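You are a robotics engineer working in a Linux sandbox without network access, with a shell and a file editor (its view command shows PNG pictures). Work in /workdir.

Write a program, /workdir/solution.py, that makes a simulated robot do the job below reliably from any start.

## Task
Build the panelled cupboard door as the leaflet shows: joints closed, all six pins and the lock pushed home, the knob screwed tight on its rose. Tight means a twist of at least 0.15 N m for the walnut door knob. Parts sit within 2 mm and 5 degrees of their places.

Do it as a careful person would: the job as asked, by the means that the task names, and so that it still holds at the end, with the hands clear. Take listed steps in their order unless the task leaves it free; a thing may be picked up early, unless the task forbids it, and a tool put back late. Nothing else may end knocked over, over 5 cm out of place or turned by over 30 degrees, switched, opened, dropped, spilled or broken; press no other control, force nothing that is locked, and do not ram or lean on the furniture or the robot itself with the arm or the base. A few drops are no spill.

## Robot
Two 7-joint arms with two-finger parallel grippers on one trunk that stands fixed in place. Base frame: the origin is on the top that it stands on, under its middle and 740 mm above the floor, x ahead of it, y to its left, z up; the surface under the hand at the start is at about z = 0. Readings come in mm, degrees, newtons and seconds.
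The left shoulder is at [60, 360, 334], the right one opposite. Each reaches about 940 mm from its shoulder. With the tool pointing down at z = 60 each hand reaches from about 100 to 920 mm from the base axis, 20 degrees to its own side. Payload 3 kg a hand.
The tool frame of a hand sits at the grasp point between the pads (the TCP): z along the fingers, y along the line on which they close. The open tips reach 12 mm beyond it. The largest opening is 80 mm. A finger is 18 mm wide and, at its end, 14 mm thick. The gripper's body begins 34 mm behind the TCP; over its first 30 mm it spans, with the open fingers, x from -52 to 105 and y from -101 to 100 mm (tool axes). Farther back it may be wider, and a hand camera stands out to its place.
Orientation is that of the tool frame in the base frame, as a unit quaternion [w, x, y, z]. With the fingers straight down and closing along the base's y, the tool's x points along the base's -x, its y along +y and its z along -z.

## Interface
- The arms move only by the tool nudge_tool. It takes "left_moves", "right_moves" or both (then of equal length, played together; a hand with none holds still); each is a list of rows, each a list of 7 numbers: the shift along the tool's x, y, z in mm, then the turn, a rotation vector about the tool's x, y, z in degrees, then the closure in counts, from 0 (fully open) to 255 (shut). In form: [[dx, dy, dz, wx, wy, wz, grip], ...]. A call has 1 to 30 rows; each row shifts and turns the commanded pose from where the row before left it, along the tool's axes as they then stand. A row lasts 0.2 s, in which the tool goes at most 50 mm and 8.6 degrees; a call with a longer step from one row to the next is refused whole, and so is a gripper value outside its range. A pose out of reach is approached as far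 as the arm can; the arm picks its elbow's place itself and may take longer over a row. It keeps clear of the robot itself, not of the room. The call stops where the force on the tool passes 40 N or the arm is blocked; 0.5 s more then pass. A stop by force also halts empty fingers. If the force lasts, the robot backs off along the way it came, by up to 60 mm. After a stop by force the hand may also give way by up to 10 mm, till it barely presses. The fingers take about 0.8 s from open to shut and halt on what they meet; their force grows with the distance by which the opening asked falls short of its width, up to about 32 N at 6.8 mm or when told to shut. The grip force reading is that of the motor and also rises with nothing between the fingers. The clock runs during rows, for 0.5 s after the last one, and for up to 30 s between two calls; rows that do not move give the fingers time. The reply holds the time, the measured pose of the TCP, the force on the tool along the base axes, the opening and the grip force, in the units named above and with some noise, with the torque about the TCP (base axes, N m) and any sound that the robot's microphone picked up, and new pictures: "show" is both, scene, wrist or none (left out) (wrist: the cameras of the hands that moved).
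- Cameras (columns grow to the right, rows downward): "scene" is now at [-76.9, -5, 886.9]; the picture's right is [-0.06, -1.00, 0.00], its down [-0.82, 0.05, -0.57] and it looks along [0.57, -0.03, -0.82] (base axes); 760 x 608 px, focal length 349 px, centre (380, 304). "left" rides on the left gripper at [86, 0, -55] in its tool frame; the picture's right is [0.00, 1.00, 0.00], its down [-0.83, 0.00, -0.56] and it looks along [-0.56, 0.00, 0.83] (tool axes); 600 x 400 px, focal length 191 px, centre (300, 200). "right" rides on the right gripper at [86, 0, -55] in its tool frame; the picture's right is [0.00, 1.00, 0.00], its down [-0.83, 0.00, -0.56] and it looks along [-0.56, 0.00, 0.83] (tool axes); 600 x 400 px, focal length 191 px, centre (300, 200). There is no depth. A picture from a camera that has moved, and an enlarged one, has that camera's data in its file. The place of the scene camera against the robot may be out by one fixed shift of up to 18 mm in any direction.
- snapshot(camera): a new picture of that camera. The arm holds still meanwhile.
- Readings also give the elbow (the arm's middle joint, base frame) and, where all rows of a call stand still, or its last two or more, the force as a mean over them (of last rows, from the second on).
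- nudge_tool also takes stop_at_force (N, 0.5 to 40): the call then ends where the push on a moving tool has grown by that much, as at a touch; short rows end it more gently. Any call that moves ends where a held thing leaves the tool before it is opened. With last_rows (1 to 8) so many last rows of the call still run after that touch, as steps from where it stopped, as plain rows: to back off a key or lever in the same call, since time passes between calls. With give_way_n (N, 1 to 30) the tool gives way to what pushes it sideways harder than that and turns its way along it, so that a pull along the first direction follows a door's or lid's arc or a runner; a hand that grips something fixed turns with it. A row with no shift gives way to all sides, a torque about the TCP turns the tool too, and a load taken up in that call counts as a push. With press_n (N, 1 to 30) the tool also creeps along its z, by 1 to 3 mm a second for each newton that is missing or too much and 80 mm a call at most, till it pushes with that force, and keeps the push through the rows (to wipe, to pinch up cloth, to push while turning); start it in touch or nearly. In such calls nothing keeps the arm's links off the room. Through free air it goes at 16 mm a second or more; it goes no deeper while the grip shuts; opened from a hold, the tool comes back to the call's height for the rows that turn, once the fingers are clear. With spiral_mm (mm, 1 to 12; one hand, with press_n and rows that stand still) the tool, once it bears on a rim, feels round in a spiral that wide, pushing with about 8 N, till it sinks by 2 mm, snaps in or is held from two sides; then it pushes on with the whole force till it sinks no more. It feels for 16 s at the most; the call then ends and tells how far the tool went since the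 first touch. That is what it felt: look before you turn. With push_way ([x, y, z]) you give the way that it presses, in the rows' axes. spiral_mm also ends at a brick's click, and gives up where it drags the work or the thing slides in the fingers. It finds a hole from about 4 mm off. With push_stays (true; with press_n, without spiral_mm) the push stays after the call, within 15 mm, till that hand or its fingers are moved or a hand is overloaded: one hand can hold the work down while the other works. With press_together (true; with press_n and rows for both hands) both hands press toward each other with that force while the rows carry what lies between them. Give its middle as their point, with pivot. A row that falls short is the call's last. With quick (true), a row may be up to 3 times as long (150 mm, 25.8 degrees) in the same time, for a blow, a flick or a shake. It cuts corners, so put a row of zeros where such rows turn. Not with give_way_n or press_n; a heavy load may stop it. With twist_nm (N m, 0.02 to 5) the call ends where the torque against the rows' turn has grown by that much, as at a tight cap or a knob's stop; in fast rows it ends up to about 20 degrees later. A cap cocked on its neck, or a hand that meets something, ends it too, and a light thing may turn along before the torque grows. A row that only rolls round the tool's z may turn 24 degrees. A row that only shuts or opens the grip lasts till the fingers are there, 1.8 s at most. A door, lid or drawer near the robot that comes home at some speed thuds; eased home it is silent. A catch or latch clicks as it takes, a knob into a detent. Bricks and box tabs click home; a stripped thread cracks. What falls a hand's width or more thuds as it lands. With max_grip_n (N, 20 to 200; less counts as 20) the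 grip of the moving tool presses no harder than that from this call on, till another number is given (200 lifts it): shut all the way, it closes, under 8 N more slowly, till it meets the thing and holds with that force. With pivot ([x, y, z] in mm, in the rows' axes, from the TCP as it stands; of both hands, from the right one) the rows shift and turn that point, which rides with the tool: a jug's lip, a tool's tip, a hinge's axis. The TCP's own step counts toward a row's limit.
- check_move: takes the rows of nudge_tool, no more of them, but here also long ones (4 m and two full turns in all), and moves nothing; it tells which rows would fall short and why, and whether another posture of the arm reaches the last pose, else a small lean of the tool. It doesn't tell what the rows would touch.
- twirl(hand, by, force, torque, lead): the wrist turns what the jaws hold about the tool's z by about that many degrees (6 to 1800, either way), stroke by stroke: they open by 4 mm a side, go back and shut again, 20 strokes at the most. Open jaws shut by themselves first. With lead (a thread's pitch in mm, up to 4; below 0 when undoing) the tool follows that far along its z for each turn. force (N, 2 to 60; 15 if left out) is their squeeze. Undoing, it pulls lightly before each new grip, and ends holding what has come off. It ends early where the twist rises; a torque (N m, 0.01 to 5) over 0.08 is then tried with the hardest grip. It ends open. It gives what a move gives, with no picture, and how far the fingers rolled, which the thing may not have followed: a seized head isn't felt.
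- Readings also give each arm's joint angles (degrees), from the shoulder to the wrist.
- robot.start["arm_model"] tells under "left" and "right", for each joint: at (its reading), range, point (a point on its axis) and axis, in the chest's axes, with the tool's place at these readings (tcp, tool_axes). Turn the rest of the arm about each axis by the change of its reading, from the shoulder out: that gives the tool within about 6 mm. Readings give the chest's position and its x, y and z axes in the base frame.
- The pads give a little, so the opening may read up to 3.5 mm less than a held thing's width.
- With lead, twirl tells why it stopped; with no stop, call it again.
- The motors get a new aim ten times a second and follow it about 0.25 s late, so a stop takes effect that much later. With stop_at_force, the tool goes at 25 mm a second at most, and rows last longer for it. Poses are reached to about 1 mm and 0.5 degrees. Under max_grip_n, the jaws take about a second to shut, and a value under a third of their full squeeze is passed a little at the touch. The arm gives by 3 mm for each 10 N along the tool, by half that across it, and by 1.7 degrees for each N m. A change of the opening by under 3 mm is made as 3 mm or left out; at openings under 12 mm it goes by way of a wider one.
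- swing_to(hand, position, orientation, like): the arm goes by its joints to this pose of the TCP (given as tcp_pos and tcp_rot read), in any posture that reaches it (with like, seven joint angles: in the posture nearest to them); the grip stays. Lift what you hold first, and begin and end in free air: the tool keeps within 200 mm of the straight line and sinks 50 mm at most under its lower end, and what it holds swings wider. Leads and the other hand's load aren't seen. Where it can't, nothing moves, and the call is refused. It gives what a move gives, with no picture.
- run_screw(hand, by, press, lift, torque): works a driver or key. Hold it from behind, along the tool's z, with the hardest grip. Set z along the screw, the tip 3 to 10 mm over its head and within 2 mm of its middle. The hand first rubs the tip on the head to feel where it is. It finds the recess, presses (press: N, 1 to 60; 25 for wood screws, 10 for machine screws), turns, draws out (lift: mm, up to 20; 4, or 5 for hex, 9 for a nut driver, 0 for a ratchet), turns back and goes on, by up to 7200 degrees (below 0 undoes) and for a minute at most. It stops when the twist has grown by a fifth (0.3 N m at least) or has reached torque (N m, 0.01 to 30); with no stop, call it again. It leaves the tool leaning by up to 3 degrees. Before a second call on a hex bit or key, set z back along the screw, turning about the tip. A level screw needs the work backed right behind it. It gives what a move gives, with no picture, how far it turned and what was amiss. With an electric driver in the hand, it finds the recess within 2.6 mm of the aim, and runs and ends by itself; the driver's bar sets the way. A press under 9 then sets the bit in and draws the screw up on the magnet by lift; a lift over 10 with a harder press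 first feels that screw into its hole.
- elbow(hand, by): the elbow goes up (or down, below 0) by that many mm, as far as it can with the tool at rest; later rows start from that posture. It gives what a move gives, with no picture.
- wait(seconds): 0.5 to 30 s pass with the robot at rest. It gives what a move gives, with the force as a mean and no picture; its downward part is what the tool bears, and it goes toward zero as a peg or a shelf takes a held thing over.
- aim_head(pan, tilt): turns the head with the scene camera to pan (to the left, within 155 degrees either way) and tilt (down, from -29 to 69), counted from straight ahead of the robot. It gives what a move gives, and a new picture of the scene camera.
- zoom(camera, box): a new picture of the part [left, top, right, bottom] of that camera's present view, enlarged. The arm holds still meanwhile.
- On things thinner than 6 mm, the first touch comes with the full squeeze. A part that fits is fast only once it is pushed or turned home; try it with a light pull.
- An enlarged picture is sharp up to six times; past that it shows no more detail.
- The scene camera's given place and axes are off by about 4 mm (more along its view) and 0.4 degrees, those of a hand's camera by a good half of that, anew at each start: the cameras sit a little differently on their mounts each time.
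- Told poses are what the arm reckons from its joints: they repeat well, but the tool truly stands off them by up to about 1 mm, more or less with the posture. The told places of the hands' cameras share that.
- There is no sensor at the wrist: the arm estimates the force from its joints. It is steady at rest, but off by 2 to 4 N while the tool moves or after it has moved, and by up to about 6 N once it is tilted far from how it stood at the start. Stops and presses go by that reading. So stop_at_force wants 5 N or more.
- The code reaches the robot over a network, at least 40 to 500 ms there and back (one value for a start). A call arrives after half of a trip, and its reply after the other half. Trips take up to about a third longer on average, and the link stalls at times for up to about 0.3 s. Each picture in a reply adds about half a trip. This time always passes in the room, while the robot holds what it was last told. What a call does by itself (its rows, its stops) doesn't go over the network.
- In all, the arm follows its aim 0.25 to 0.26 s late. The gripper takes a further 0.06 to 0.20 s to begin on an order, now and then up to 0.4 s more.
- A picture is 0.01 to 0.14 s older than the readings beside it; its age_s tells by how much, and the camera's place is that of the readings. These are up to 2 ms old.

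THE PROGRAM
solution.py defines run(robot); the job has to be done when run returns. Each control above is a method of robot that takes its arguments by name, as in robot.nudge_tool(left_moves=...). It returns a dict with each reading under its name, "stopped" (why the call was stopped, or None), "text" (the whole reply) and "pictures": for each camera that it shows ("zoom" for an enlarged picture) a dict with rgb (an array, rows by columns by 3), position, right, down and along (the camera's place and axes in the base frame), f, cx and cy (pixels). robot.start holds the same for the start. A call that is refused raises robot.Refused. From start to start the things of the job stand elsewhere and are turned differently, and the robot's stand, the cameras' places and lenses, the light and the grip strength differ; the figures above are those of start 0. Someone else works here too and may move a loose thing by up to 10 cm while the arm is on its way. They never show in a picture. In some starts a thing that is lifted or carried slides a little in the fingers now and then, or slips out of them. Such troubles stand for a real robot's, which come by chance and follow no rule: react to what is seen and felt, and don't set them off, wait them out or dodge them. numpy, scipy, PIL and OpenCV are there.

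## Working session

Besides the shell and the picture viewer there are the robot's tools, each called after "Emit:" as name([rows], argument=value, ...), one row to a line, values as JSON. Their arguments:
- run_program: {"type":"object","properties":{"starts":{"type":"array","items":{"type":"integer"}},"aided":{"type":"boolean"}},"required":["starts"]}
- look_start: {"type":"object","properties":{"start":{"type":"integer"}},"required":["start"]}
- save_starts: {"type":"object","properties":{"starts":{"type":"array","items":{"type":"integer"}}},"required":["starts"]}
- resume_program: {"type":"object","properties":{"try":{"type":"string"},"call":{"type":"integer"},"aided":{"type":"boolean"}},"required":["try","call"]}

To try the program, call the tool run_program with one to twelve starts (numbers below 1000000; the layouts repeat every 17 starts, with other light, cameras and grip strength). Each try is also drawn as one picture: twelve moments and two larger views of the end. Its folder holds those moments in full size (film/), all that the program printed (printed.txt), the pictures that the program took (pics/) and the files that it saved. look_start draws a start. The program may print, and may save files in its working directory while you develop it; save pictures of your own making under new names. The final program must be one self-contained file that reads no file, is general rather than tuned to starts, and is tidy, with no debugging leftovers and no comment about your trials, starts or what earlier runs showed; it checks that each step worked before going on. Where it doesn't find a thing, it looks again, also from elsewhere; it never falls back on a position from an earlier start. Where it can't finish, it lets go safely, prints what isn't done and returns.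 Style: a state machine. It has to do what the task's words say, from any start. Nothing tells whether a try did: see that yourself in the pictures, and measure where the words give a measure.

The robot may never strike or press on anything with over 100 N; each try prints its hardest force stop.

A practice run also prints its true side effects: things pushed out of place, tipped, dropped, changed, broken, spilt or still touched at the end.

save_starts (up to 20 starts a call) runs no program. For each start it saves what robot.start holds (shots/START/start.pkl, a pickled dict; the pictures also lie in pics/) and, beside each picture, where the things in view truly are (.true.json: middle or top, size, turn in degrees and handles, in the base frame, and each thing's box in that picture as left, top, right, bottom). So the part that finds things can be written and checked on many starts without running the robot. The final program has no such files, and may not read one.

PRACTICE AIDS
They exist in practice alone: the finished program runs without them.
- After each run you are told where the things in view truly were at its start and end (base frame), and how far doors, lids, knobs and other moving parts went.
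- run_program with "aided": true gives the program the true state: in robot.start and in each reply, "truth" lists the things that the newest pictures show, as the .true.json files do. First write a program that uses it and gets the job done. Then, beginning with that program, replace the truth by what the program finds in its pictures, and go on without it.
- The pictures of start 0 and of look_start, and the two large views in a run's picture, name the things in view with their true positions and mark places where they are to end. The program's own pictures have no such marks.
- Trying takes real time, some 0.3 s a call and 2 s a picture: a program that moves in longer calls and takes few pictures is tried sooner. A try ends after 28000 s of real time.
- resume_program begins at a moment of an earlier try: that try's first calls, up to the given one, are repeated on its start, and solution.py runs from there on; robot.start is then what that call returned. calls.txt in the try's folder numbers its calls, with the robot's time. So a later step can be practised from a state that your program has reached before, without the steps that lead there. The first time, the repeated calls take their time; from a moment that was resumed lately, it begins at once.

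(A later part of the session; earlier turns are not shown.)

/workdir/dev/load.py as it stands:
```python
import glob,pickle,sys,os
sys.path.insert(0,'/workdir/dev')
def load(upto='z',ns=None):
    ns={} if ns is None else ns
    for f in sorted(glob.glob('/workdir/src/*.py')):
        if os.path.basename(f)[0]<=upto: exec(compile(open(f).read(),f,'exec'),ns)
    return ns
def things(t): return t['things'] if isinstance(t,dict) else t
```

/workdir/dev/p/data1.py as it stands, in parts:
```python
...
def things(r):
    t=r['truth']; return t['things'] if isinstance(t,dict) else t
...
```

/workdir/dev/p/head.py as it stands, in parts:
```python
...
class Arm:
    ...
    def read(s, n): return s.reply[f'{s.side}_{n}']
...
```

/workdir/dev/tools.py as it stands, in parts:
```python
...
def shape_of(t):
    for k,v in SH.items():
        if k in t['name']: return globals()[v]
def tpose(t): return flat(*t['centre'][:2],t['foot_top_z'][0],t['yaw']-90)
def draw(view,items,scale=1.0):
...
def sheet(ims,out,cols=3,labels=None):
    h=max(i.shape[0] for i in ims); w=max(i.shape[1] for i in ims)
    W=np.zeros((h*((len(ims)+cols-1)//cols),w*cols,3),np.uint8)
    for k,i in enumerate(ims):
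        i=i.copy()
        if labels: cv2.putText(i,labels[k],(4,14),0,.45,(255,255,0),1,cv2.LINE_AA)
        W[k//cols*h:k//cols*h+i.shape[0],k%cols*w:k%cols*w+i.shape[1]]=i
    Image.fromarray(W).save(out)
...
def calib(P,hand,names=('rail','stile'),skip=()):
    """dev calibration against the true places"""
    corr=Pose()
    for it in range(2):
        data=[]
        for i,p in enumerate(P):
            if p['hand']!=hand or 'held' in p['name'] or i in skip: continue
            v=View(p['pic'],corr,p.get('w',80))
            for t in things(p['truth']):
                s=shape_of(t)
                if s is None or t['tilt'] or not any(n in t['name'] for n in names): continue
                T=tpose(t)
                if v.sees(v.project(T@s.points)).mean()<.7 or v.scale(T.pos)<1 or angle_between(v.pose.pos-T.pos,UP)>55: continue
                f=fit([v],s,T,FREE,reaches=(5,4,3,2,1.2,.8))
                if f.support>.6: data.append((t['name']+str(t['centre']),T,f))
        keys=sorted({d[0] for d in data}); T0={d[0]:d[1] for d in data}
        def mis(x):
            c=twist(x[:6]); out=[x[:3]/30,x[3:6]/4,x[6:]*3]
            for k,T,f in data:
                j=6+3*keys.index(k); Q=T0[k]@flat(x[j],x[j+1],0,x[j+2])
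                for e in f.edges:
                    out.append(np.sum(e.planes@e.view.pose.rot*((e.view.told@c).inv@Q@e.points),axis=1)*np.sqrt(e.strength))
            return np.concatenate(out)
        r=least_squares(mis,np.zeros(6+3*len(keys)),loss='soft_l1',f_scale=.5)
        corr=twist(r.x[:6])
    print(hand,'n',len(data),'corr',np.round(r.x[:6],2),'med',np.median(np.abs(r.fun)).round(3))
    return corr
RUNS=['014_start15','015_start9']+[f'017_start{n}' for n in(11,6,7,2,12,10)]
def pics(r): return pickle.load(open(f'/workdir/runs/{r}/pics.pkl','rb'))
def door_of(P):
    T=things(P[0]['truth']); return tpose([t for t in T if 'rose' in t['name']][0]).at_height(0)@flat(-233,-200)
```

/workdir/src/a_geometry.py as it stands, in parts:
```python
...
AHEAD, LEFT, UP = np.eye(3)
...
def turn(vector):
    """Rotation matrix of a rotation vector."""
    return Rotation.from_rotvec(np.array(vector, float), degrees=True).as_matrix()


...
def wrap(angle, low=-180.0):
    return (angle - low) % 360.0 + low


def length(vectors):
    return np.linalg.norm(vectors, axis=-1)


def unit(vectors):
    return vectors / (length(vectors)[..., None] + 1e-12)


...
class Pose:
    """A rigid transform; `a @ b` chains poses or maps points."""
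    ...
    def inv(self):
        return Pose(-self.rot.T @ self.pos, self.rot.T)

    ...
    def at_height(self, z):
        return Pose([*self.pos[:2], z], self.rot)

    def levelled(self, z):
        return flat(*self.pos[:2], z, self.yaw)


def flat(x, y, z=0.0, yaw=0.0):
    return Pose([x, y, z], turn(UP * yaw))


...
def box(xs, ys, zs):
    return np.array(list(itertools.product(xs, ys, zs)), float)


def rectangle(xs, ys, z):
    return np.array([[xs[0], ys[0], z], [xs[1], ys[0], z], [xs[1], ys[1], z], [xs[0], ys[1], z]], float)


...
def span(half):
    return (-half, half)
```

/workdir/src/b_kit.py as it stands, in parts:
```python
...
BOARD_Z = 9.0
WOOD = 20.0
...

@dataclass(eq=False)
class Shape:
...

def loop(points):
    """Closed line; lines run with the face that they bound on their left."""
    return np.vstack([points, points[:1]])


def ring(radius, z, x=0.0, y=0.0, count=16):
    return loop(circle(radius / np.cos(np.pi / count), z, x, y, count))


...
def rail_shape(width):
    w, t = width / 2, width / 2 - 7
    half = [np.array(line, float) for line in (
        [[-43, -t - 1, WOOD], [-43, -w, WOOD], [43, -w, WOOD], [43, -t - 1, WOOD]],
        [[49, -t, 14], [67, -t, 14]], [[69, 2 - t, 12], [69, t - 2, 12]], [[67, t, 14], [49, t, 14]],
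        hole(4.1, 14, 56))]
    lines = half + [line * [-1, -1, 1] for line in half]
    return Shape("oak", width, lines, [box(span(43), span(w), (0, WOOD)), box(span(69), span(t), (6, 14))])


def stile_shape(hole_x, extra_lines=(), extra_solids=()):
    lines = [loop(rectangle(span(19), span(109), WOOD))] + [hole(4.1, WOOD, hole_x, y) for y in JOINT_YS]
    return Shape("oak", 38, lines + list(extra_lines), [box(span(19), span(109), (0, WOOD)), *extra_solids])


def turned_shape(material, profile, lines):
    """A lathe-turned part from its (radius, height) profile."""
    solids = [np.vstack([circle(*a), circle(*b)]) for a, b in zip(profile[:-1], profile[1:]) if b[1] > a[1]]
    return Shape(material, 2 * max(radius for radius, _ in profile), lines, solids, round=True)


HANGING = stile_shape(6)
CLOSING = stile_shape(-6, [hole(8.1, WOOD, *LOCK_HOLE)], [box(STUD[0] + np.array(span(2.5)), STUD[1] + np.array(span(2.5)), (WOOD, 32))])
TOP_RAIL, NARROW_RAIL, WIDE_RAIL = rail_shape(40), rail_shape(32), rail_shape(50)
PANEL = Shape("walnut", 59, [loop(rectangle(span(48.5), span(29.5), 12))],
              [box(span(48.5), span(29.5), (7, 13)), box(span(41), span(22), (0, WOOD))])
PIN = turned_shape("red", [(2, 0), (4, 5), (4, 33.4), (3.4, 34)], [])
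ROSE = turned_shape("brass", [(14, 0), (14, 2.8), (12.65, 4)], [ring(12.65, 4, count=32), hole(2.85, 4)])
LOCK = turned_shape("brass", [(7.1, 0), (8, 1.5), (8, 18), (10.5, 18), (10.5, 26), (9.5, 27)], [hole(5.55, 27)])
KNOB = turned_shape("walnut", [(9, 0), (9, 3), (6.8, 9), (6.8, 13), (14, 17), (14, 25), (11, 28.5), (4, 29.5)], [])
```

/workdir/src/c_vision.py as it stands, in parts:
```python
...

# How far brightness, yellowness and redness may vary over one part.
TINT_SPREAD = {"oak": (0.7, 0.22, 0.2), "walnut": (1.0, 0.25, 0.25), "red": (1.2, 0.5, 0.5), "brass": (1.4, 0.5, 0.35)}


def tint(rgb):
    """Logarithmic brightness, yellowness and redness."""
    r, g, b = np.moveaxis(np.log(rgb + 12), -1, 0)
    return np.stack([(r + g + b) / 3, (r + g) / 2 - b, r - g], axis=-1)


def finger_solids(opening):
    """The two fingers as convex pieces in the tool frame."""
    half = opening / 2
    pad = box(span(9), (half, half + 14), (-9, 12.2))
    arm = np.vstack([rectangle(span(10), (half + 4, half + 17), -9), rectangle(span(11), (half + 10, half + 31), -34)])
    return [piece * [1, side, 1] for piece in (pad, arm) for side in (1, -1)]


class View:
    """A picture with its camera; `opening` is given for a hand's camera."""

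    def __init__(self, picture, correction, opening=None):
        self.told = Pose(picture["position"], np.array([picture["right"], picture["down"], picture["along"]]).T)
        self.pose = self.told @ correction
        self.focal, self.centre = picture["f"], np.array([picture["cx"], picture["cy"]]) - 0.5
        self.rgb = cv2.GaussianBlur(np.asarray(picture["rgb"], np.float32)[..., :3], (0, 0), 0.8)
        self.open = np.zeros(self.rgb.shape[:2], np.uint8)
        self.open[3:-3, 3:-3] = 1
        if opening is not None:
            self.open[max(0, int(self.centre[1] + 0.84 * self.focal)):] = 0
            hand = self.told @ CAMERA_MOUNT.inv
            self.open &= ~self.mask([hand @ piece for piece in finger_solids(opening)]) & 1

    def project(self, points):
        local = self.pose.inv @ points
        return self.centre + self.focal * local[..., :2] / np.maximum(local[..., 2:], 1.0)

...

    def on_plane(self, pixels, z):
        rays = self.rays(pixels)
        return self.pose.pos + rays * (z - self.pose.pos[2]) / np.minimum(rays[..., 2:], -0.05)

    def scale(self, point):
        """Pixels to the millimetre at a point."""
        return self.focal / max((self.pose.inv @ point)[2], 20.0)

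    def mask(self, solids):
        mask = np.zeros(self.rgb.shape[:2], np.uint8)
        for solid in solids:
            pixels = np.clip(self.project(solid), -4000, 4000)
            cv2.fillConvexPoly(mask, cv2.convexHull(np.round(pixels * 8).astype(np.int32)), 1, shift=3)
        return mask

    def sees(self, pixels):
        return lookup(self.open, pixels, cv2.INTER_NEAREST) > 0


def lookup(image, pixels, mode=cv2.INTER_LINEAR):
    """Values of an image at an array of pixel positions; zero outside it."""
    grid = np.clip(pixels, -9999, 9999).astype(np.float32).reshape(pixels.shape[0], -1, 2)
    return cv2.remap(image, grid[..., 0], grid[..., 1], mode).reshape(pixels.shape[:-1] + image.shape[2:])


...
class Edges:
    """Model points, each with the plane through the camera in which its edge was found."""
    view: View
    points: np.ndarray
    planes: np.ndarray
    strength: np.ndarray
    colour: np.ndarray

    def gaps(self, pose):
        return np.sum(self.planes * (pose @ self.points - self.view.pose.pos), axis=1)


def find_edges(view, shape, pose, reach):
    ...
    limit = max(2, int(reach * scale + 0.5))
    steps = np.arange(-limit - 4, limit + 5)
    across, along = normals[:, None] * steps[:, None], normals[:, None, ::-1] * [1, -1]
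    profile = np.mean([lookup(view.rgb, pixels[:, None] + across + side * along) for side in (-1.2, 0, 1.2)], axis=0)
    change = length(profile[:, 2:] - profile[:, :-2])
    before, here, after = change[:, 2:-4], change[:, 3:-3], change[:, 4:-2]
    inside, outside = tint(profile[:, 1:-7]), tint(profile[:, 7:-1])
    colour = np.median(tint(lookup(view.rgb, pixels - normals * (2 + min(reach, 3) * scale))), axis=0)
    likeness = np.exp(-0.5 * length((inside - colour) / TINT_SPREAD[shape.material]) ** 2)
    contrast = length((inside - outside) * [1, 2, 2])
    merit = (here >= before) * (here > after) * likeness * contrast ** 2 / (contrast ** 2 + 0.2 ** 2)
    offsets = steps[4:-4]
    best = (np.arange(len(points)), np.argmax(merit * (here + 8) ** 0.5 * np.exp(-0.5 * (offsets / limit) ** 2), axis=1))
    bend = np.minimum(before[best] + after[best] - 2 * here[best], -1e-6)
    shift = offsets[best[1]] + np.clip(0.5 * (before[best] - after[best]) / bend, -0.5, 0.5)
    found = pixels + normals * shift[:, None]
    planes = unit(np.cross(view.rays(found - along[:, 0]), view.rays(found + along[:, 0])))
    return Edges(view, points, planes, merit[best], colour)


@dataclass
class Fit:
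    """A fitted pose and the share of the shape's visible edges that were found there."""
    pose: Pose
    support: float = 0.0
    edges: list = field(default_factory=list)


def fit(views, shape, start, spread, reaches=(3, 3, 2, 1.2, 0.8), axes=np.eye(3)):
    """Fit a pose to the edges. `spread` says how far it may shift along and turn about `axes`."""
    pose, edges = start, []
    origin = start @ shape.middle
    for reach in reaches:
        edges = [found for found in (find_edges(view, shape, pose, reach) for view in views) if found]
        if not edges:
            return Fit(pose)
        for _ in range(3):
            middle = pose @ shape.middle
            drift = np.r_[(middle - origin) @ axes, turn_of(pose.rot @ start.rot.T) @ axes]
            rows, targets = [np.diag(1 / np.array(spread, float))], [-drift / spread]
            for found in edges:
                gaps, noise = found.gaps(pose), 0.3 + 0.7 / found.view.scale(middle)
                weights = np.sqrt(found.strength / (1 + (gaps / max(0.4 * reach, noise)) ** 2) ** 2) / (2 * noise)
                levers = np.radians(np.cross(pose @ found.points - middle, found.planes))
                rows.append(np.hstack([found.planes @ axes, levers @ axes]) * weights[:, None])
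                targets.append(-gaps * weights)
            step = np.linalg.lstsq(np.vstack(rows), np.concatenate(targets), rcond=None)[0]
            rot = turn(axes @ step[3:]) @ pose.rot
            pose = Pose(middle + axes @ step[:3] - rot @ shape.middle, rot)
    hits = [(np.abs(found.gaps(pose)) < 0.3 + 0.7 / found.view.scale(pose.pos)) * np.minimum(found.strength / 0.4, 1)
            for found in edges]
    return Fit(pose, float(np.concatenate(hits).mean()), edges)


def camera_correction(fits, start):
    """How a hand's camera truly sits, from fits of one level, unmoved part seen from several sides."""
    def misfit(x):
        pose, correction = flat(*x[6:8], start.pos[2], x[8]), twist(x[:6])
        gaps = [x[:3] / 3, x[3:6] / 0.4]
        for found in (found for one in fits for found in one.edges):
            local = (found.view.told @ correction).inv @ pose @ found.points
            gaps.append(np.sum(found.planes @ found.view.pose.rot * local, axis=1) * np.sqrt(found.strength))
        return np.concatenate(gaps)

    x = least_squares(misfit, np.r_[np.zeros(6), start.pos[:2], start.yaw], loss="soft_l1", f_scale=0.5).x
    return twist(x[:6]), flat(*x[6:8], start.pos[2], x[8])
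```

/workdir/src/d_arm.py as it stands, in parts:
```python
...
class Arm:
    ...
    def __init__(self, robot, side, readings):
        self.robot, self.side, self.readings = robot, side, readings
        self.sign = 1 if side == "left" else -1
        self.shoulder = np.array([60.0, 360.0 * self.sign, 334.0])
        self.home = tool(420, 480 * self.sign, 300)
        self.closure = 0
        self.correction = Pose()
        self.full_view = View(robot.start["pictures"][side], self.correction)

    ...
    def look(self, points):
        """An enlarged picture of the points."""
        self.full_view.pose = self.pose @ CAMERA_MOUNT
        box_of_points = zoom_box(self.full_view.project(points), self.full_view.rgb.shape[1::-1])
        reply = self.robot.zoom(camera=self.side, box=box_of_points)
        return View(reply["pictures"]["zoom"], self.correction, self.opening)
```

```bash
cd /workdir && python3 - <<'E'
s=open('src/c_vision.py').read()
s=s.replace('''# How far brightness, yellowness and redness may vary over one part.
TINT_SPREAD = {"oak": (0.7, 0.22, 0.2), "walnut": (1.0, 0.25, 0.25), "red": (1.2, 0.5, 0.5), "brass": (1.4, 0.5, 0.35)}
''','''# Brightness, yellowness and redness against the grey board, and how far they vary.
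MATERIALS = {"board": ((0.0, 0.0, 0.0), (0.6, 0.18, 0.14)),
             "paper": ((0.2, 0.2, 0.07), (0.6, 0.14, 0.09)),
             "oak": ((-0.1, 0.57, 0.26), (0.5, 0.11, 0.1)),
             "walnut": ((-0.5, 0.35, 0.3), (0.45, 0.11, 0.09)),
             "red": ((-0.6, 0.78, 0.83), (0.7, 0.25, 0.25)),
             "brass": ((-0.2, 0.9, 0.25), (0.8, 0.22, 0.15))}
''')
s=s.replace('''def finger_solids(opening):''','''def likeness(tints, colour, spread):
    return np.exp(-0.5 * length((tints - colour) / spread) ** 2)


@dataclass
class Camera:
    """What is learnt about a camera: how it truly sits and how the board looks to it."""
    correction: Pose = field(default_factory=Pose)
    grey: tuple = (4.9, -0.04, -0.04)


def finger_solids(opening):''')
s=s.replace('''    def __init__(self, picture, correction, opening=None):
''','''    def __init__(self, picture, camera, opening=None):
        self.camera = camera
''')
s=s.replace('''        self.pose = self.told @ correction
''','')
s=s.replace('''            self.open &= ~self.mask([hand @ piece for piece in finger_solids(opening)]) & 1

    def project(self, points):
        local = self.pose.inv @ points
''','''            self.hide([hand @ piece for piece in finger_solids(opening)])

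    @property
    def pose(self):
        return self.told @ self.camera.correction

    def project(self, points):
        local = self.pose.inv @ points
''')
s=s.replace('''    def on_plane(self, pixels, z):
        rays = self.rays(pixels)
        return self.pose.pos + rays * (z - self.pose.pos[2]) / np.minimum(rays[..., 2:], -0.05)

''','')
s=s.replace('''    def sees(self, pixels):
        return lookup(self.open, pixels, cv2.INTER_NEAREST) > 0
''','''    def hide(self, solids):
        self.open[cv2.dilate(self.mask(solids), np.ones((5, 5))) > 0] = 0

    def sees(self, pixels):
        return lookup(self.open, pixels, cv2.INTER_NEAREST) > 0

    def tints(self, points):
        """The tints at those of the points that are in sight."""
        pixels = self.project(points)
        return tint(lookup(self.rgb, pixels))[self.sees(pixels)]

    def balance(self, board_points):
        """Learn the board's grey; it is the least yellow thing at the points."""
        tints = self.tints(board_points)
        self.camera.grey = np.median(tints[tints[:, 1] < np.percentile(tints[:, 1], 10) + 0.15], axis=0)
''')
s=s.replace('''    strength: np.ndarray
    colour: np.ndarray
''','''    strength: np.ndarray
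''')
s=s.replace('''    likeness = np.exp(-0.5 * length((inside - colour) / TINT_SPREAD[shape.material]) ** 2)
''','''    alike = likeness(inside, colour, 2 * np.array(MATERIALS[shape.material][1]))
''').replace("(here > after) * likeness *","(here > after) * alike *").replace("merit[best], colour)","merit[best])")
s=s.replace('''class Fit:
    """A fitted pose and the share of the shape's visible edges that were found there."""
    pose: Pose
''','''class Fit:
    """A fitted pose and the share of the shape's visible edges that were found there."""
    shape: Shape
    pose: Pose
''').replace("return Fit(pose)","return Fit(shape, pose)").replace("return Fit(pose, float","return Fit(shape, pose, float")
s=s.replace('''def camera_correction(''','''def top_view(views, material, grid, pitch):
    """Edge directions, as doubled angles, and likeness to the material at a level grid of points."""
    total, count = np.zeros(grid.shape, np.float32), np.zeros(grid.shape[:2] + (1,), np.float32)
    for view in views:
        pixels = view.project(grid)
        seen = view.sees(pixels)[..., None]
        smooth = cv2.GaussianBlur(view.rgb, (0, 0), 0.3 * pitch * view.scale(grid.mean(axis=(0, 1))))
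        total += (tint(lookup(smooth, pixels)) - view.camera.grey) * seen
        count += seen
    tints = total / np.maximum(count, 1)
    dx, dy = (cv2.Sobel(tints, cv2.CV_32F, *order) * [1 / 8, 1 / 4, 1 / 4] for order in ((1, 0), (0, 1)))
    seen = cv2.erode(np.minimum(count, 1), np.ones((3, 3)))
    edges = np.sum((dx + 1j * dy) ** 2, axis=-1) * seen
    edges /= np.abs(edges) + 0.06 ** 2
    layers = np.dstack([edges.real, edges.imag, likeness(tints, *MATERIALS[material]) * seen])
    return cv2.GaussianBlur(layers.astype(np.float32), (0, 0), 0.8)


def template(shape, yaw, pitch):
    """The layers of `top_view` as the shape alone would fill them."""
    half = int(shape.size / pitch) + 5
    layers, rot = np.zeros((2 * half + 1, 2 * half + 1, 3), np.float32), turn(UP * yaw)
    points, tangents = spaced([ring(shape.width / 2, 0)]) if shape.round else (shape.points, shape.tangents)
    columns, rows = np.round(points @ rot[:2].T / pitch + half).astype(int).T
    doubled = (tangents @ rot[:2].T @ [1j, -1]) ** 2 / len(points)
    np.add.at(layers, (rows, columns), np.c_[doubled.real, doubled.imag, np.zeros(len(points))])
    inside = np.zeros(layers.shape[:2], np.uint8)
    for solid in shape.solids:
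        cv2.fillConvexPoly(inside, cv2.convexHull(np.round(solid @ rot[:2].T / pitch + half).astype(np.int32)), 1)
    around = cv2.dilate(inside, np.ones((9, 9))) - cv2.dilate(inside, np.ones((3, 3)))
    layers[..., 2] = inside / inside.sum() - 0.5 * around / around.sum()
    return layers


def search(views, shape, frame, half, floors, count, pitch):
    """The likeliest level poses of the shape within `half` of a frame, standing at one of the floors."""
    axes = [np.arange(-reach - shape.size - 5 * pitch, reach + shape.size + 6 * pitch, pitch) for reach in half]
    grid = np.dstack([*np.meshgrid(*axes), np.zeros((len(axes[1]), len(axes[0])))])
    yaws = [0] if shape.round else np.linspace(0, 180, int(shape.size / pitch), endpoint=False)
    templates = [template(shape, yaw, pitch) for yaw in yaws]
    scores = []
    for floor in floors:
        layers = top_view(views, shape.material, frame.levelled(floor + shape.face) @ grid, pitch)
        scores += [cv2.matchTemplate(layers, one, cv2.TM_CCORR) for one in templates]
    best, which = np.max(scores, axis=0), np.argmax(scores, axis=0)
    window = int(shape.width / pitch / 2) | 1
    peaks = sorted(np.argwhere(best == cv2.dilate(best, np.ones((window, window)))), key=lambda at: -best[tuple(at)])
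    margin = len(templates[0]) // 2
    return [frame.levelled(floors[which[row, column] // len(yaws)])
            @ flat(*grid[row + margin, column + margin], yaws[which[row, column] % len(yaws)])
            for row, column in peaks[:count]]


def colour_share(views, shape, pose):
    """How much of the shape, placed at the pose, is in sight and has its material's colour."""
    points = pose @ (shape.middle + 0.8 * (shape.cloud - shape.middle))
    alike = [likeness(view.tints(points) - view.camera.grey, *MATERIALS[shape.material]) for view in views]
    return np.concatenate(alike).sum() / max(sum(map(len, alike)), 0.7 * len(points))


def locate(views, shape, frame, half, floors=(BOARD_Z,), count=4, spread=(8, 8, 2, 3, 3, 8)):
    """Fits of the shape at the likeliest places, the best first."""
    pitch = max(2 / max(view.scale(frame.pos) for view in views), shape.size / 45)
    reaches = max(pitch, 2) * np.array([2, 1.5, 1, 0.6, 0.4])
    fits = []
    for spot in search(views, shape, frame, half, floors, count, pitch):
        tries = [fit(views, shape, spot @ flat(0, 0, 0, yaw), spread, reaches) for yaw in shape.ways]
        for one in tries:
            one.support *= min(1, colour_share(views, shape, one.pose) / 0.4)
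        fits.append(max(tries, key=lambda one: one.support))
    return sorted(fits, key=lambda one: -one.support)


def camera_correction(''')
open('src/c_vision.py','w').write(s)

s=open('src/b_kit.py').read()
a=s.index('@dataclass(eq=False)'); b=s.index('def loop(')
s=s[:a]+'''def spaced(lines):
    """Points and tangents about every 3 mm along the lines."""
    points, tangents = [], []
    for line in lines:
        for a, b in zip(line[:-1], line[1:]):
            count = max(1, int(length(b - a) / 3))
            points += [a + (b - a) * (i + 0.5) / count for i in range(count)]
            tangents += [unit(b - a)] * count
    return np.reshape(points, (-1, 3)), np.reshape(tangents, (-1, 3))


def filled(solid, pitch):
    """A grid of points that fills a box."""
    return box(*(np.linspace(low, high, int((high - low) / pitch) + 2) for low, high in zip(solid.min(0), solid.max(0))))


@dataclass(eq=False)
class Shape:
    """A kind of thing: its edges as lines and its bulk as convex solids."""
    material: str
    width: float
    face: float                 # height of the outline that shows from above
    lines: list
    solids: list
    ways: tuple = (0,)          # turns that look different within the same outline
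    round: bool = False

    def __post_init__(self):
        self.corners = np.vstack(self.solids)
        self.height = self.corners[:, 2].max()
        self.middle = np.array([0, 0, self.height / 2])
        self.size = length(self.corners - self.middle).max()
        self.points, self.tangents = spaced(self.lines)
        self.cloud = self.corners if self.round else np.vstack([filled(solid, self.width / 5) for solid in self.solids])


'''+s[b:]
s=s.replace('Shape("oak", width, lines,','Shape("oak", width, WOOD, lines,')
s=s.replace('Shape("oak", 38, lines + list(extra_lines), [box(span(19), span(109), (0, WOOD)), *extra_solids])','Shape("oak", 38, WOOD, lines + list(extra_lines), [box(span(19), span(109), (0, WOOD)), *extra_solids], (0, 180))')
s=s.replace('''    return Shape(material, 2 * max(radius for radius, _ in profile), lines, solids, round=True)''','''    radius, face = max(profile)
    return Shape(material, 2 * radius, face, lines, solids, round=True)''')
s=s.replace('Shape("walnut", 59, [loop','Shape("walnut", 59, 12, [loop')
s+='''BOARD = Shape("board", 340, BOARD_Z, [loop(rectangle(span(170), span(430), BOARD_Z))], [box(span(170), span(430), (0, BOARD_Z))])
EASEL = Shape("paper", 190, 2, [loop(rectangle(span(95), span(209), 2))], [box(span(95), span(209), (0, 2))])
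'''
open('src/b_kit.py','w').write(s)
s=open('src/d_arm.py').read()
s=s.replace("self.correction = Pose()","self.camera = Camera()").replace('''        self.full_view = View(robot.start["pictures"][side], self.correction)''','''        self.full_view = View(robot.start["pictures"][side], Camera())''').replace("self.full_view.pose = ","self.full_view.told = ").replace("self.correction, self.opening","self.camera, self.opening")
open('src/d_arm.py','w').write(s)
s=open('dev/tools.py').read()
s=s.replace("v=View(p['pic'],corr,","v=View(p['pic'],Camera(corr),")
open('dev/tools.py','w').write(s)
E
cat > dev/t7.py <<'E'
from tools import *
import time,json
np.set_printoptions(precision=1,suppress=True)
ims=[]
for n in list(range(17))+RUNS:
    if isinstance(n,int):
        st=pickle.load(open(f'shots/{n}/start.pkl','rb')); pic=st['pictures']['scene']; T=json.load(open(f'shots/{n}/pics/000_scene.true.json'))['things']
        D=tpose([t for t in T if 'rose' in t['name']][0]).at_height(0)@flat(-233,-200)
    else: P=pics(n); pic=P[0]['pic']; D=door_of(P)
    v=View(pic,Camera()); t0=time.time()
    F=locate([v],BOARD,flat(500,0),(300,400),(0,),3,(30,30,20,.5,.5,8)); t1=time.time()
    B=F[0].pose; e=(D@flat(111,0)).inv@B
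    v.balance(B@BOARD.cloud)
    G=locate([v],EASEL,D@flat(-200,0),(150,250),(0,),3,(30,30,1,.5,.5,8)); q=D.inv@G[0].pose
    print(n,[round(f.support,2) for f in F],e.pos,round(wrap(2*e.yaw)/2,1),round(t1-t0,2),np.round(v.camera.grey,2).tolist(),'easel',[round(f.support,2) for f in G],q.pos,round(wrap(2*q.yaw)/2))
    im=draw(v,[(BOARD,F[0]),(EASEL,G[0])]); ims.append(im[200:560,130:630])
sheet(ims[:20],'tmp/s.png',4)
E
python3 dev/t7.py
```

```text
0 [0.88, 0.65, np.float64(0.23)] [-13.8   5.7  -5.9] 0.3 0.19 [4.829999923706055, -0.05999999865889549, -0.07000000029802322] easel [0.82, np.float64(0.31), 0.17] [-248.8  -21.9    0.3] 4
1 [0.9, 0.24, 0.23] [-12.7  11.2  -6.5] 0.3 0.18 [4.869999885559082, -0.03999999910593033, -0.05999999865889549] easel [0.85, np.float64(0.32), np.float64(0.3)] [-202.7   61.1    0.4] 1
2 [0.88, 0.73, 0.68] [-7.1  3.5 -8. ] 0.1 0.18 [4.880000114440918, -0.17000000178813934, -0.07000000029802322] easel [0.79, np.float64(0.2), 0.15] [-211.1  -49.3    0.2] 1
3 [0.93, np.float64(0.34), 0.22] [-14.1  -6.4  -9.4] -0.3 0.19 [4.800000190734863, -0.019999999552965164, -0.05000000074505806] easel [0.84, np.float64(0.08)] [-243.7   16.6    0.1] -11
4 [0.89, 0.66, 0.52] [-13.8  -1.5   0.6] 0.1 0.19 [4.869999885559082, 0.019999999552965164, -0.0] easel [0.8, np.float64(0.26), 0.19] [-234.   -71.4    1. ] 5
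5 [0.89, 0.7, 0.57] [ -4.3  -9.6 -15.2] 0.1 0.18 [4.800000190734863, -0.07000000029802322, -0.07999999821186066] easel [0.76, np.float64(0.3), np.float64(0.29)] [-203.8  -56.    -0.2] 4
6 [0.96, 0.69, 0.18] [-0.   6.8 -5.3] 0.1 0.18 [4.820000171661377, -0.03999999910593033, -0.05000000074505806] easel [0.92, 0.26, np.float64(0.24)] [-198.8  -89.9    0.3] -2
7 [0.91, 0.65, np.float64(0.47)] [ -9.6 -12.5  -6.9] 0.0 0.18 [4.789999961853027, 0.009999999776482582, -0.009999999776482582] easel [0.77, np.float64(0.37), np.float64(0.36)] [-246.   -33.3    0.3] 9
8 [0.9, 0.49, 0.39] [ 1.6  0.4 -6.9] 0.2 0.18 [4.820000171661377, 0.029999999329447746, -0.029999999329447746] easel [0.87, 0.26, np.float64(0.17)] [-215.2  -76.7    0.1] 13
9 [0.94, 0.54, np.float64(0.31)] [ 2.1 17.4  0.7] 0.3 0.18 [4.940000057220459, 0.07000000029802322, 0.019999999552965164] easel [0.69, 0.33, 0.21] [-187.9  -39.5    0.8] -3
10 [0.98, 0.72, np.float64(0.67)] [ 0.2  3.1 -1.4] 0.4 0.18 [4.760000228881836, -0.019999999552965164, -0.019999999552965164] easel [0.89, 0.64, np.float64(0.21)] [-196.6   80.6    1. ] -1
11 [0.9, np.float64(0.39), 0.17] [  5.2 -10.   -4.1] -0.1 0.19 [4.809999942779541, 0.029999999329447746, -0.03999999910593033] easel [0.87, np.float64(0.23), 0.13] [-235.2   17.5    0.5] 3
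12 [0.91, 0.7, 0.3] [-1.1 -1.8  1.6] -0.2 0.18 [4.940000057220459, -0.05999999865889549, -0.05999999865889549] easel [0.49, 0.39, np.float64(0.28)] [-188.2   79.8    0.9] 0
13 [0.93, 0.68, 0.2] [-0.8  3.2 -7.4] 0.2 0.19 [4.869999885559082, -0.029999999329447746, -0.05000000074505806] easel [0.86, np.float64(0.19), np.float64(0.17)] [-225.7  -68.7    0.3] 7
14 [0.88, 0.68, 0.67] [-5.1 -5.8 -8.4] 0.4 0.18 [4.679999828338623, 0.029999999329447746, -0.009999999776482582] easel [0.85, np.float64(0.12), np.float64(0.07)] [-219.1  -91.8    0.1] 9
15 [0.93, np.float64(0.66), 0.64] [ -3.  -11.    3.7] 0.3 0.18 [4.880000114440918, 0.07999999821186066, 0.029999999329447746] easel [0.83, np.float64(0.3), np.float64(0.24)] [-203.2   85.4    1.2] 3
16 [0.93, 0.68, 0.21] [-3.7 -4.5 -3.3] -0.3 0.18 [4.710000038146973, -0.0, -0.019999999552965164] easel [0.85, 0.33, np.float64(0.31)] [-192.1  -80.5    0.5] -1
014_start15 [0.94, 0.65, np.float64(0.65)] [ -3.1 -11.1   3.9] 0.2 0.18 [5.03000020980835, 0.07000000029802322, 0.029999999329447746] easel [0.79, np.float64(0.33), np.float64(0.21)] [-203.3   85.3    1.1] 3
015_start9 [0.95, 0.55, np.float64(0.06)] [ 2.2 17.5  0.4] 0.3 0.18 [5.110000133514404, 0.07999999821186066, 0.019999999552965164] easel [0.67, 0.32, np.float64(0.21)] [-188.   -39.6    0.7] -3
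017_start11 [0.93, np.float64(0.32), 0.21] [  5.4 -10.   -4.3] -0.1 0.18 [4.96999979019165, 0.019999999552965164, -0.03999999910593033] easel [0.88, np.float64(0.41), 0.14] [-235.1   17.5    0.5] 3
017_start6 [0.99, 0.69, np.float64(0.26)] [ 0.3  7.1 -5.8] -0.0 0.18 [5.050000190734863, -0.03999999910593033, -0.05000000074505806] easel [0.91, np.float64(0.25), 0.23] [-198.8  -89.8    0.3] -2
017_start7 [0.92, np.float64(0.29), np.float64(0.23)] [ -9.7 -12.6  -6.9] 0.0 0.18 [4.960000038146973, 0.009999999776482582, -0.009999999776482582] easel [0.76, np.float64(0.42), np.float64(0.4)] [-246.1  -33.3    0.4] 9
017_start2 [0.73, 0.7, 0.67] [ -24.4 -162.2   35.6] 0.8 0.18 [5.179999828338623, -0.17000000178813934, -0.07000000029802322] easel [0.79, 0.37, 0.17] [-211.1  -49.2    0.2] 1
017_start12 [0.94, 0.63, 0.29] [-1.1 -2.   1.6] -0.2 0.18 [5.159999847412109, -0.05999999865889549, -0.05999999865889549] easel [0.5, np.float64(0.27), np.float64(0.23)] [-188.4   80.1    0.6] 0
017_start10 [0.98, 0.7, np.float64(0.67)] [ 0.2  3.2 -1.5] 0.4 0.18 [4.900000095367432, -0.019999999552965164, -0.019999999552965164] easel [0.84, 0.6, np.float64(0.28)] [-196.7   80.7    0.9] -1
```

View /workdir/tmp/s.png

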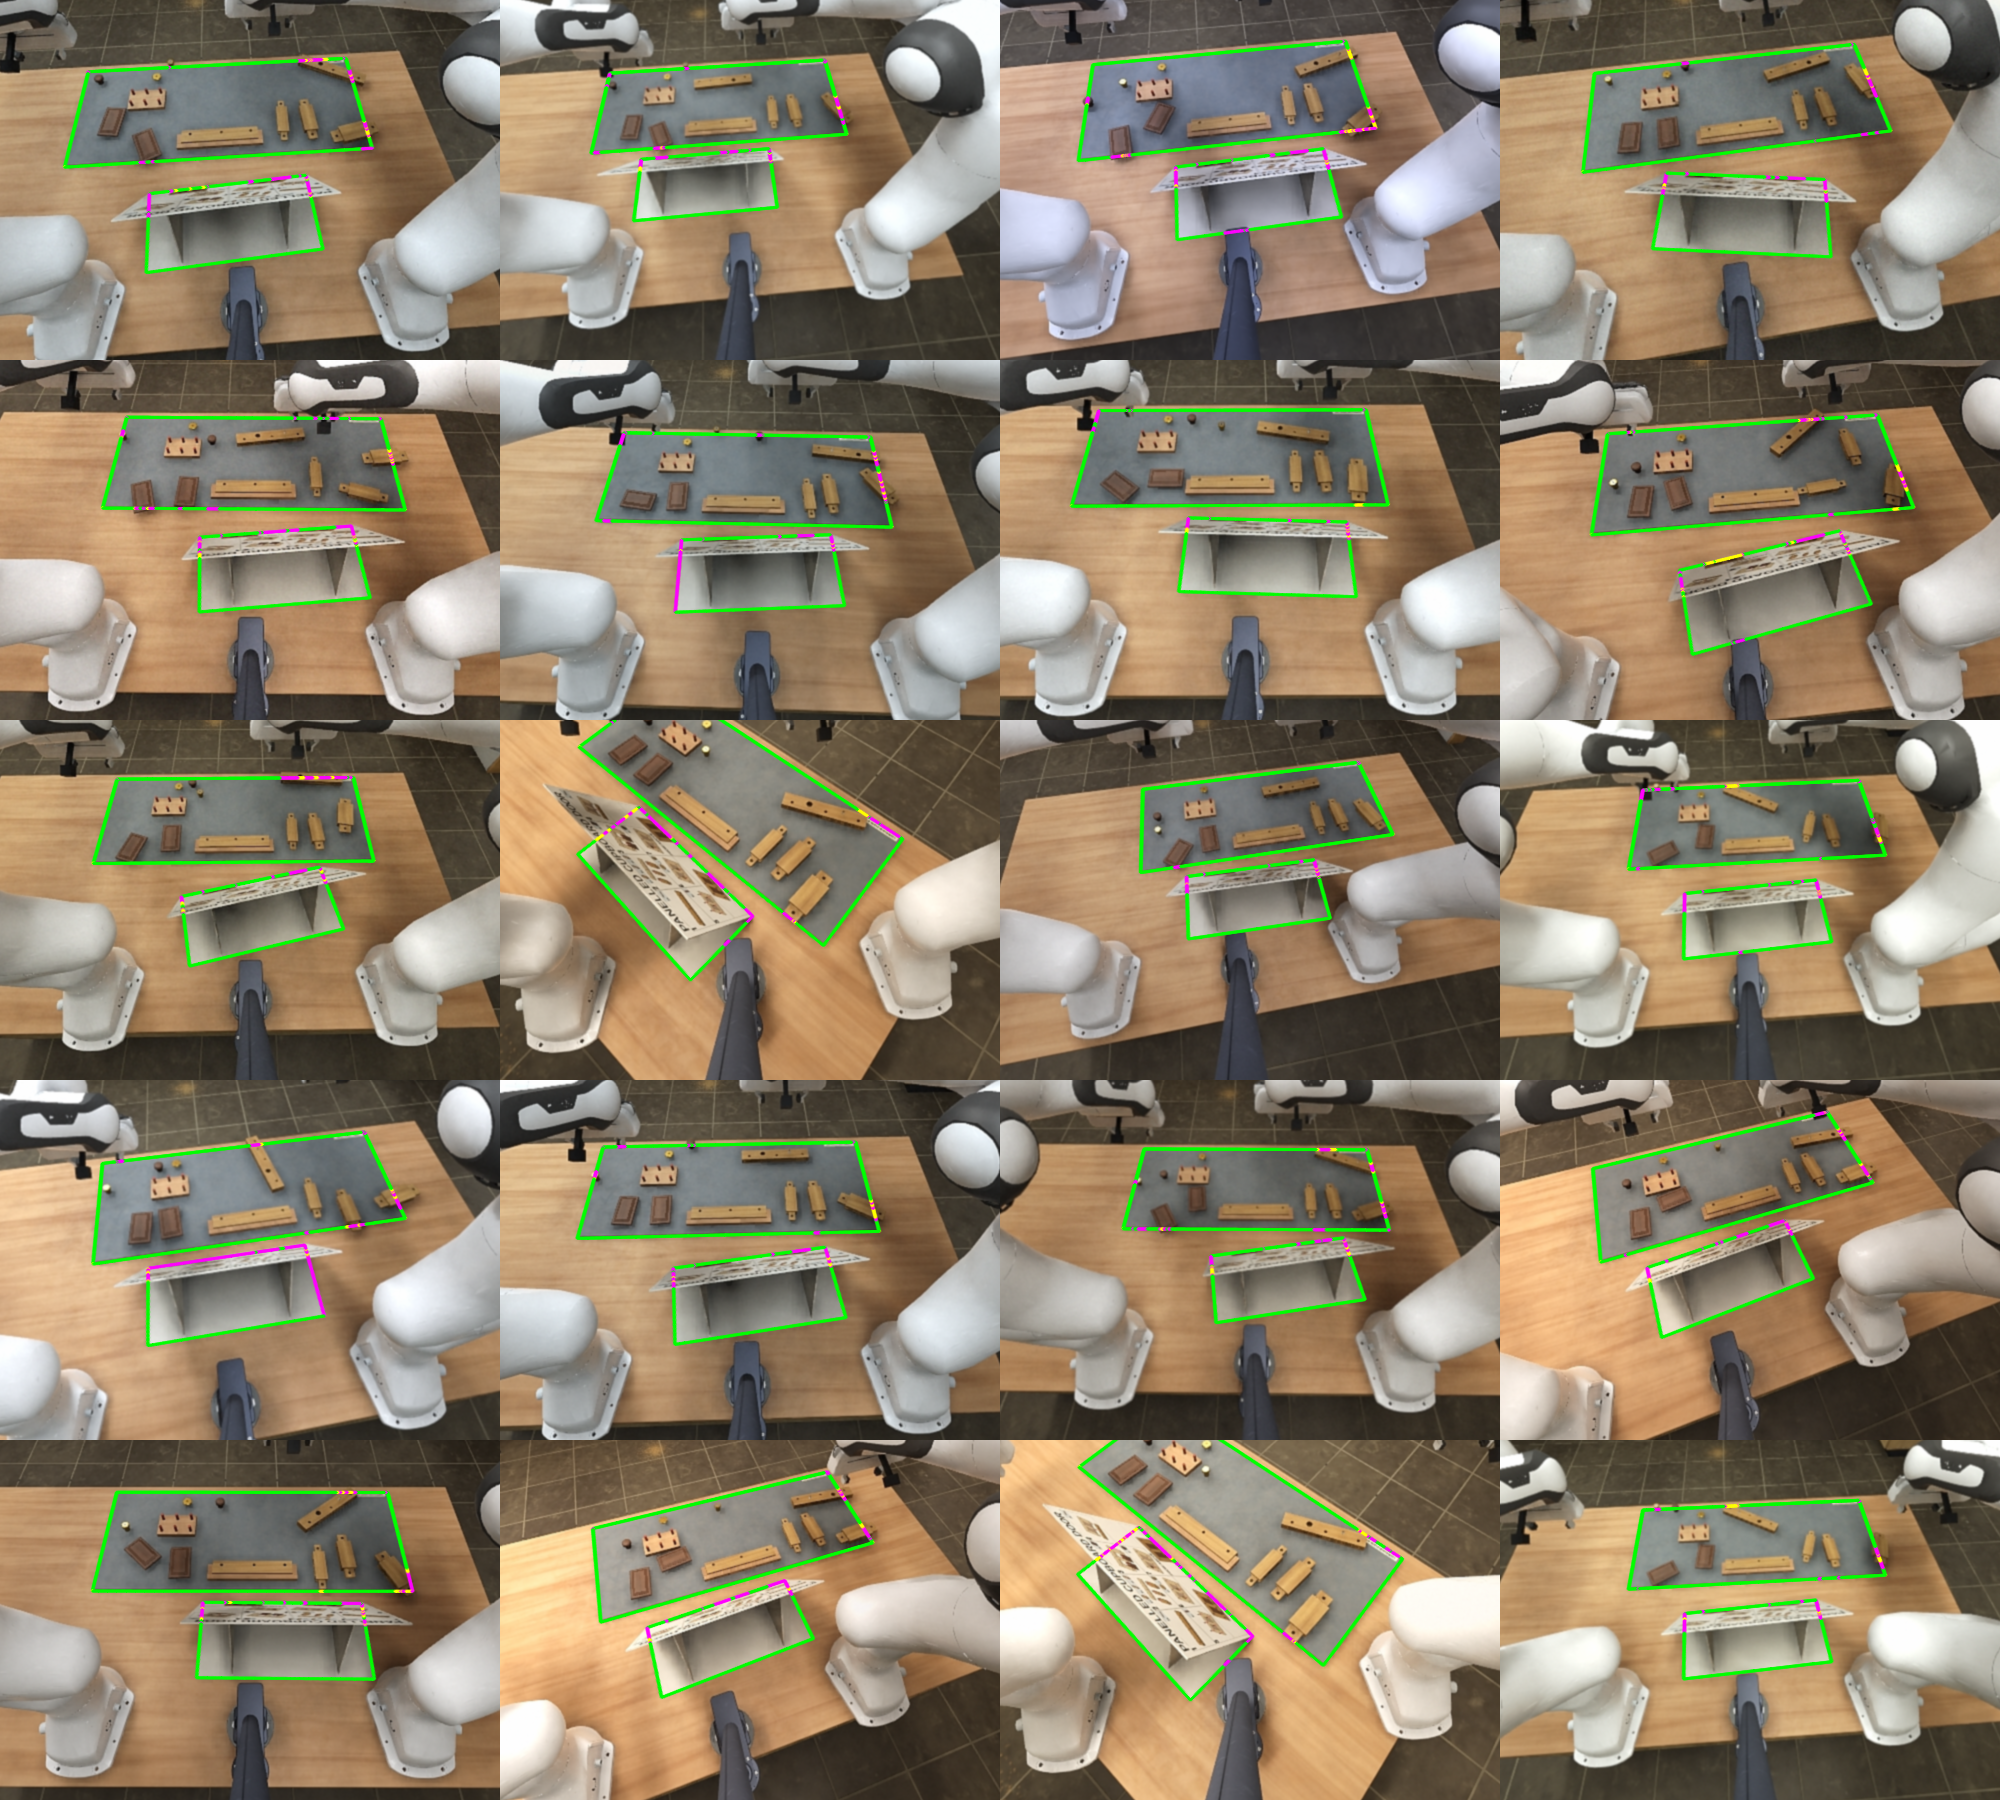

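```bash
cd /workdir && cat > dev/t8.py <<'E'
from tools import *
import time,json
np.set_printoptions(precision=1,suppress=True)
P=pics('017_start2'); D=door_of(P); v=View(P[0]['pic'],Camera())
for s in search([v],BOARD,flat(500,0),(300,400),(0,),3,10.3):
    f=fit([v],BOARD,s,(30,30,20,.5,.5,8),10.3*np.array([2,1.5,1,.6,.4])); print((D.inv@s).pos,s.yaw,(D.inv@f.pose).pos,f.support,colour_share([v],BOARD,f.pose))
NAMES={'HANGING':HANGING,'CLOSING':CLOSING,'WIDE':WIDE_RAIL,'TOP':TOP_RAIL,'NARROW':NARROW_RAIL,'PANEL':PANEL,'PIN':PIN,'ROSE':ROSE,'LOCK':LOCK,'KNOB':KNOB}
for r in RUNS:
    P=pics(r); D=door_of(P); cam=Camera(); V=[View(p['pic'],cam) for p in P[1:3]]; B=D@flat(111,0); v=View(P[0]['pic'],cam)
    b=fit([v],BOARD,B,(30,30,20,.5,.5,8),(25,20,15,10,6,4))
    b=fit(V,BOARD,b.pose,(30,30,20,.5,.5,8),(6,4,3,2,1.5)); cam.correction=v.told.inv@B@b.pose.inv@v.told
    V[0].balance(B@BOARD.cloud)
    G=locate([v],EASEL,D@flat(-200,0),(150,250),(0,),3,(30,30,1,.5,.5,8))
    print(r,'board',round(b.support,2),cam.correction.pos,'easel',round(G[0].support,2))
    T=things(P[0]['truth'])
    for n,s in NAMES.items():
        t0=time.time()
        F=locate(V,s,B,(260,520),count={'PIN':8,'PANEL':4}.get(n,4)); tt=[tpose(t) for t in T if shape_of(t) is s] if n!='HANGING' else [D.at_height(9)]
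        out=[]
        for f in F:
            d=min(tt,key=lambda q:length((q.pos-f.pose.pos)[:2])); e=length((d.pos-f.pose.pos)[:2])
            out.append(f"{f.support:.2f}"+(f"[{e:.0f}"+('' if s.round else f",{wrap((f.pose.yaw-d.yaw)*(1 if len(s.ways)>1 else 2)):.0f}")+"]" if e<15 else ''))
        print('  ',n,*out,f'{time.time()-t0:.1f}s',end=';')
    print()
E
python3 dev/t8.py
```

```text
[100.5  -2.5   0. ] 0.0 [104.1   3.7  -8.3] 0.8806811899711552 0.5756831784999908
[ 110.8 -177.6    0. ] 0.0 [  86.6 -162.2   35.6] 0.7346034935192005 0.4587555786302367
[110.8 203.5   0. ] 0.0 [ 79.  199.4  44.5] 0.6756236144299975 0.46944917550556303
014_start15 board 0.96 [-6.1 -4.9 -0.9] easel 0.88
   HANGING 1.00[0,0] 0.81 0.70[13,0] 0.61 0.6s;   CLOSING 0.99[0,0] 0.76 0.44 0.37 0.5s;   WIDE 0.96[0,0] 0.58 0.53 0.49 0.7s;   TOP 1.00[0,0] 0.65 0.53 0.48 0.7s;   NARROW 1.00[0,0] 0.55 0.30 0.30 0.7s;   PANEL 0.96[1,-0] 0.93[0,-0] 0.29 0.17 0.5s;   PIN 0.52[4] 0.50[4] 0.50[4] 0.49[4] 0.48[4] 0.46[4] 0.40[12] 0.39[11] 0.2s;   ROSE 0.73[9] 0.53 0.47 0.08 0.1s;   LOCK 0.98[0] 0.41 0.24 0.03 0.1s;   KNOB 0.95[0] 0.46 0.09 0.01 0.1s;
015_start9 board 0.96 [  3.8   6.3 -11.4] easel 0.54
   HANGING 0.99[1,-0] 0.79 0.61 0.51 0.5s;   CLOSING 0.99[0,-0] 0.74 0.53 0.25 0.5s;   WIDE 1.00[1,1] 0.51 0.46 0.38 0.7s;   TOP 1.00[0,-1] 0.56 0.56 0.48 0.7s;   NARROW 1.00[1,-0] 0.52 0.29 0.26 0.7s;   PANEL 0.98[1,1] 0.96[1,1] 0.33 0.33 0.5s;   PIN 0.51[4] 0.51[4] 0.48[3] 0.34[5] 0.19 0.12 0.10 0.07 0.2s;   ROSE 0.18 0.17[9] 0.14 0.08 0.1s;   LOCK 0.45[1] 0.10 0.09 0.03 0.1s;   KNOB 0.93[0] 0.30 0.23 0.02 0.1s;
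017_start11 board 0.92 [-5.8 -0.9 -8.9] easel 0.8
   HANGING 1.00[0,0] 0.80 0.55 0.47 0.6s;   CLOSING 1.00[0,0] 0.74 0.51 0.44 0.6s;   WIDE 0.55 0.52 0.50 0.49 0.8s;   TOP 1.00[0,0] 0.55 0.53 0.48 0.8s;   NARROW 1.00[0,-0] 0.53 0.32 0.24 0.8s;   PANEL 1.00[1,-1] 0.93[0,-0] 0.25 0.17 0.6s;   PIN 0.54[4] 0.54[4] 0.51[4] 0.50[5] 0.49[4] 0.16[14] 0.13[12] 0.03 0.2s;   ROSE 0.76[10] 0.41 0.40 0.08 0.1s;   LOCK 0.95[1] 0.34 0.15 0.06 0.1s;   KNOB 0.92[0] 0.37 0.29 0.01 0.1s;
017_start6 board 1.0 [10.4 -4.2 -7.4] easel 0.83
   HANGING 1.00[0,-0] 0.81 0.49 0.34 0.5s;   CLOSING 1.00[0,-0] 0.74 0.34 0.29 0.5s;   WIDE 1.00[0,-0] 0.51 0.48 0.41 0.9s;   TOP 1.00[0,0] 0.60 0.59 0.52 0.8s;   NARROW 1.00[0,0] 0.56 0.43 0.37 0.8s;   PANEL 0.98[1,-1] 0.96[1,0] 0.35 0.22 0.7s;   PIN 0.55[4] 0.54[4] 0.54[4] 0.52[4] 0.50[4] 0.49[4] 0.11 0.08 0.2s;   ROSE 0.78[9] 0.51 0.38 0.10 0.1s;   LOCK 0.98[0] 0.35 0.29 0.09 0.1s;   KNOB 0.96[0] 0.46 0.35 0.01 0.2s;
017_start7 board 0.68 [-43.   -8.   66.8] easel 0.49
   HANGING 0.79 0.71 0.69[1,-180] 0.34 0.6s;   CLOSING 0.78 0.69 0.65 0.37 0.6s;   WIDE 0.59 0.42 0.28 0.22 1.0s;   TOP 0.63 0.62 0.51 0.39 0.9s;   NARROW 0.77 0.53 0.34 0.28 0.9s;   PANEL 0.63[14,-1] 0.63[8,-1] 0.28 0.21 0.7s;   PIN 0.64 0.59 0.58 0.53 0.52 0.48 0.46 0.12 0.2s;   ROSE 0.73 0.48 0.42 0.10 0.1s;   LOCK 0.41 0.29[5] 0.19 0.04 0.1s;   KNOB 0.52[10] 0.47 0.45 0.01 0.2s;
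017_start2 board 0.54 [-14.4 -10.3  55.9] easel 0.36
   HANGING 0.77[13,-1] 0.77[3,0] 0.74 0.60 0.5s;   CLOSING 0.94 0.78 0.68 0.37 0.5s;   WIDE 0.62[14,1] 0.54 0.49 0.30 1.0s;   TOP 0.65 0.60 0.57[10,-1] 0.40 0.9s;   NARROW 0.53[8,-3] 0.39 0.36 0.28 0.9s;   PANEL 0.78 0.64 0.35 0.28 0.7s;   PIN 0.49 0.48 0.48 0.47 0.47 0.45 0.18 0.06 0.2s;   ROSE 0.64 0.37 0.23 0.08 0.1s;   LOCK 0.40 0.39 0.04 0.03 0.1s;   KNOB 0.49 0.38 0.09 0.01 0.2s;
017_start12 board 0.92 [ 4.   2.5 -0.6] easel 0.62
   HANGING 1.00[0,0] 0.78 0.31 0.25 0.6s;   CLOSING 1.00[1,0] 0.75 0.26 0.26 0.6s;   WIDE 0.94[0,-1] 0.67 0.42 0.37 0.8s;   TOP 1.00[0,-1] 0.49 0.49 0.46 0.8s;   NARROW 1.00[0,0] 0.54 0.34 0.23 0.8s;   PANEL 0.96[1,-0] 0.83[1,-1] 0.38 0.30 0.6s;   PIN 0.54[4] 0.52[4] 0.50[4] 0.47[4] 0.45[4] 0.40[12] 0.20[13] 0.09[14] 0.2s;   ROSE 0.72[9] 0.37 0.23 0.07 0.1s;   LOCK 0.55[1] 0.38 0.06 0.04 0.1s;   KNOB 0.97[1] 0.40 0.26 0.01 0.1s;
017_start10 board 0.99 [-0.4  3.4 -3.1] easel 0.8
   HANGING 1.00[0,0] 0.82 0.62 0.49 0.6s;   CLOSING 1.00[0,-0] 0.75 0.39 0.36 0.6s;   WIDE 0.99[0,1] 0.67 0.61 0.48 0.8s;   TOP 0.66 0.56 0.55 0.48 0.8s;   NARROW 1.00[0,0] 0.30 0.24 0.20 0.8s;   PANEL 1.00[0,0] 0.98[1,-0] 0.29 0.28 0.6s;   PIN 0.55[4] 0.52[4] 0.51[5] 0.50[4] 0.49[4] 0.39[12] 0.38[11] 0.33[12] 0.2s;   ROSE 0.79[9] 0.35 0.34 0.07 0.1s;   LOCK 0.36 0.24 0.18 0.11 0.1s;   KNOB 0.96[0] 0.44 0.38 0.01 0.1s;
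```

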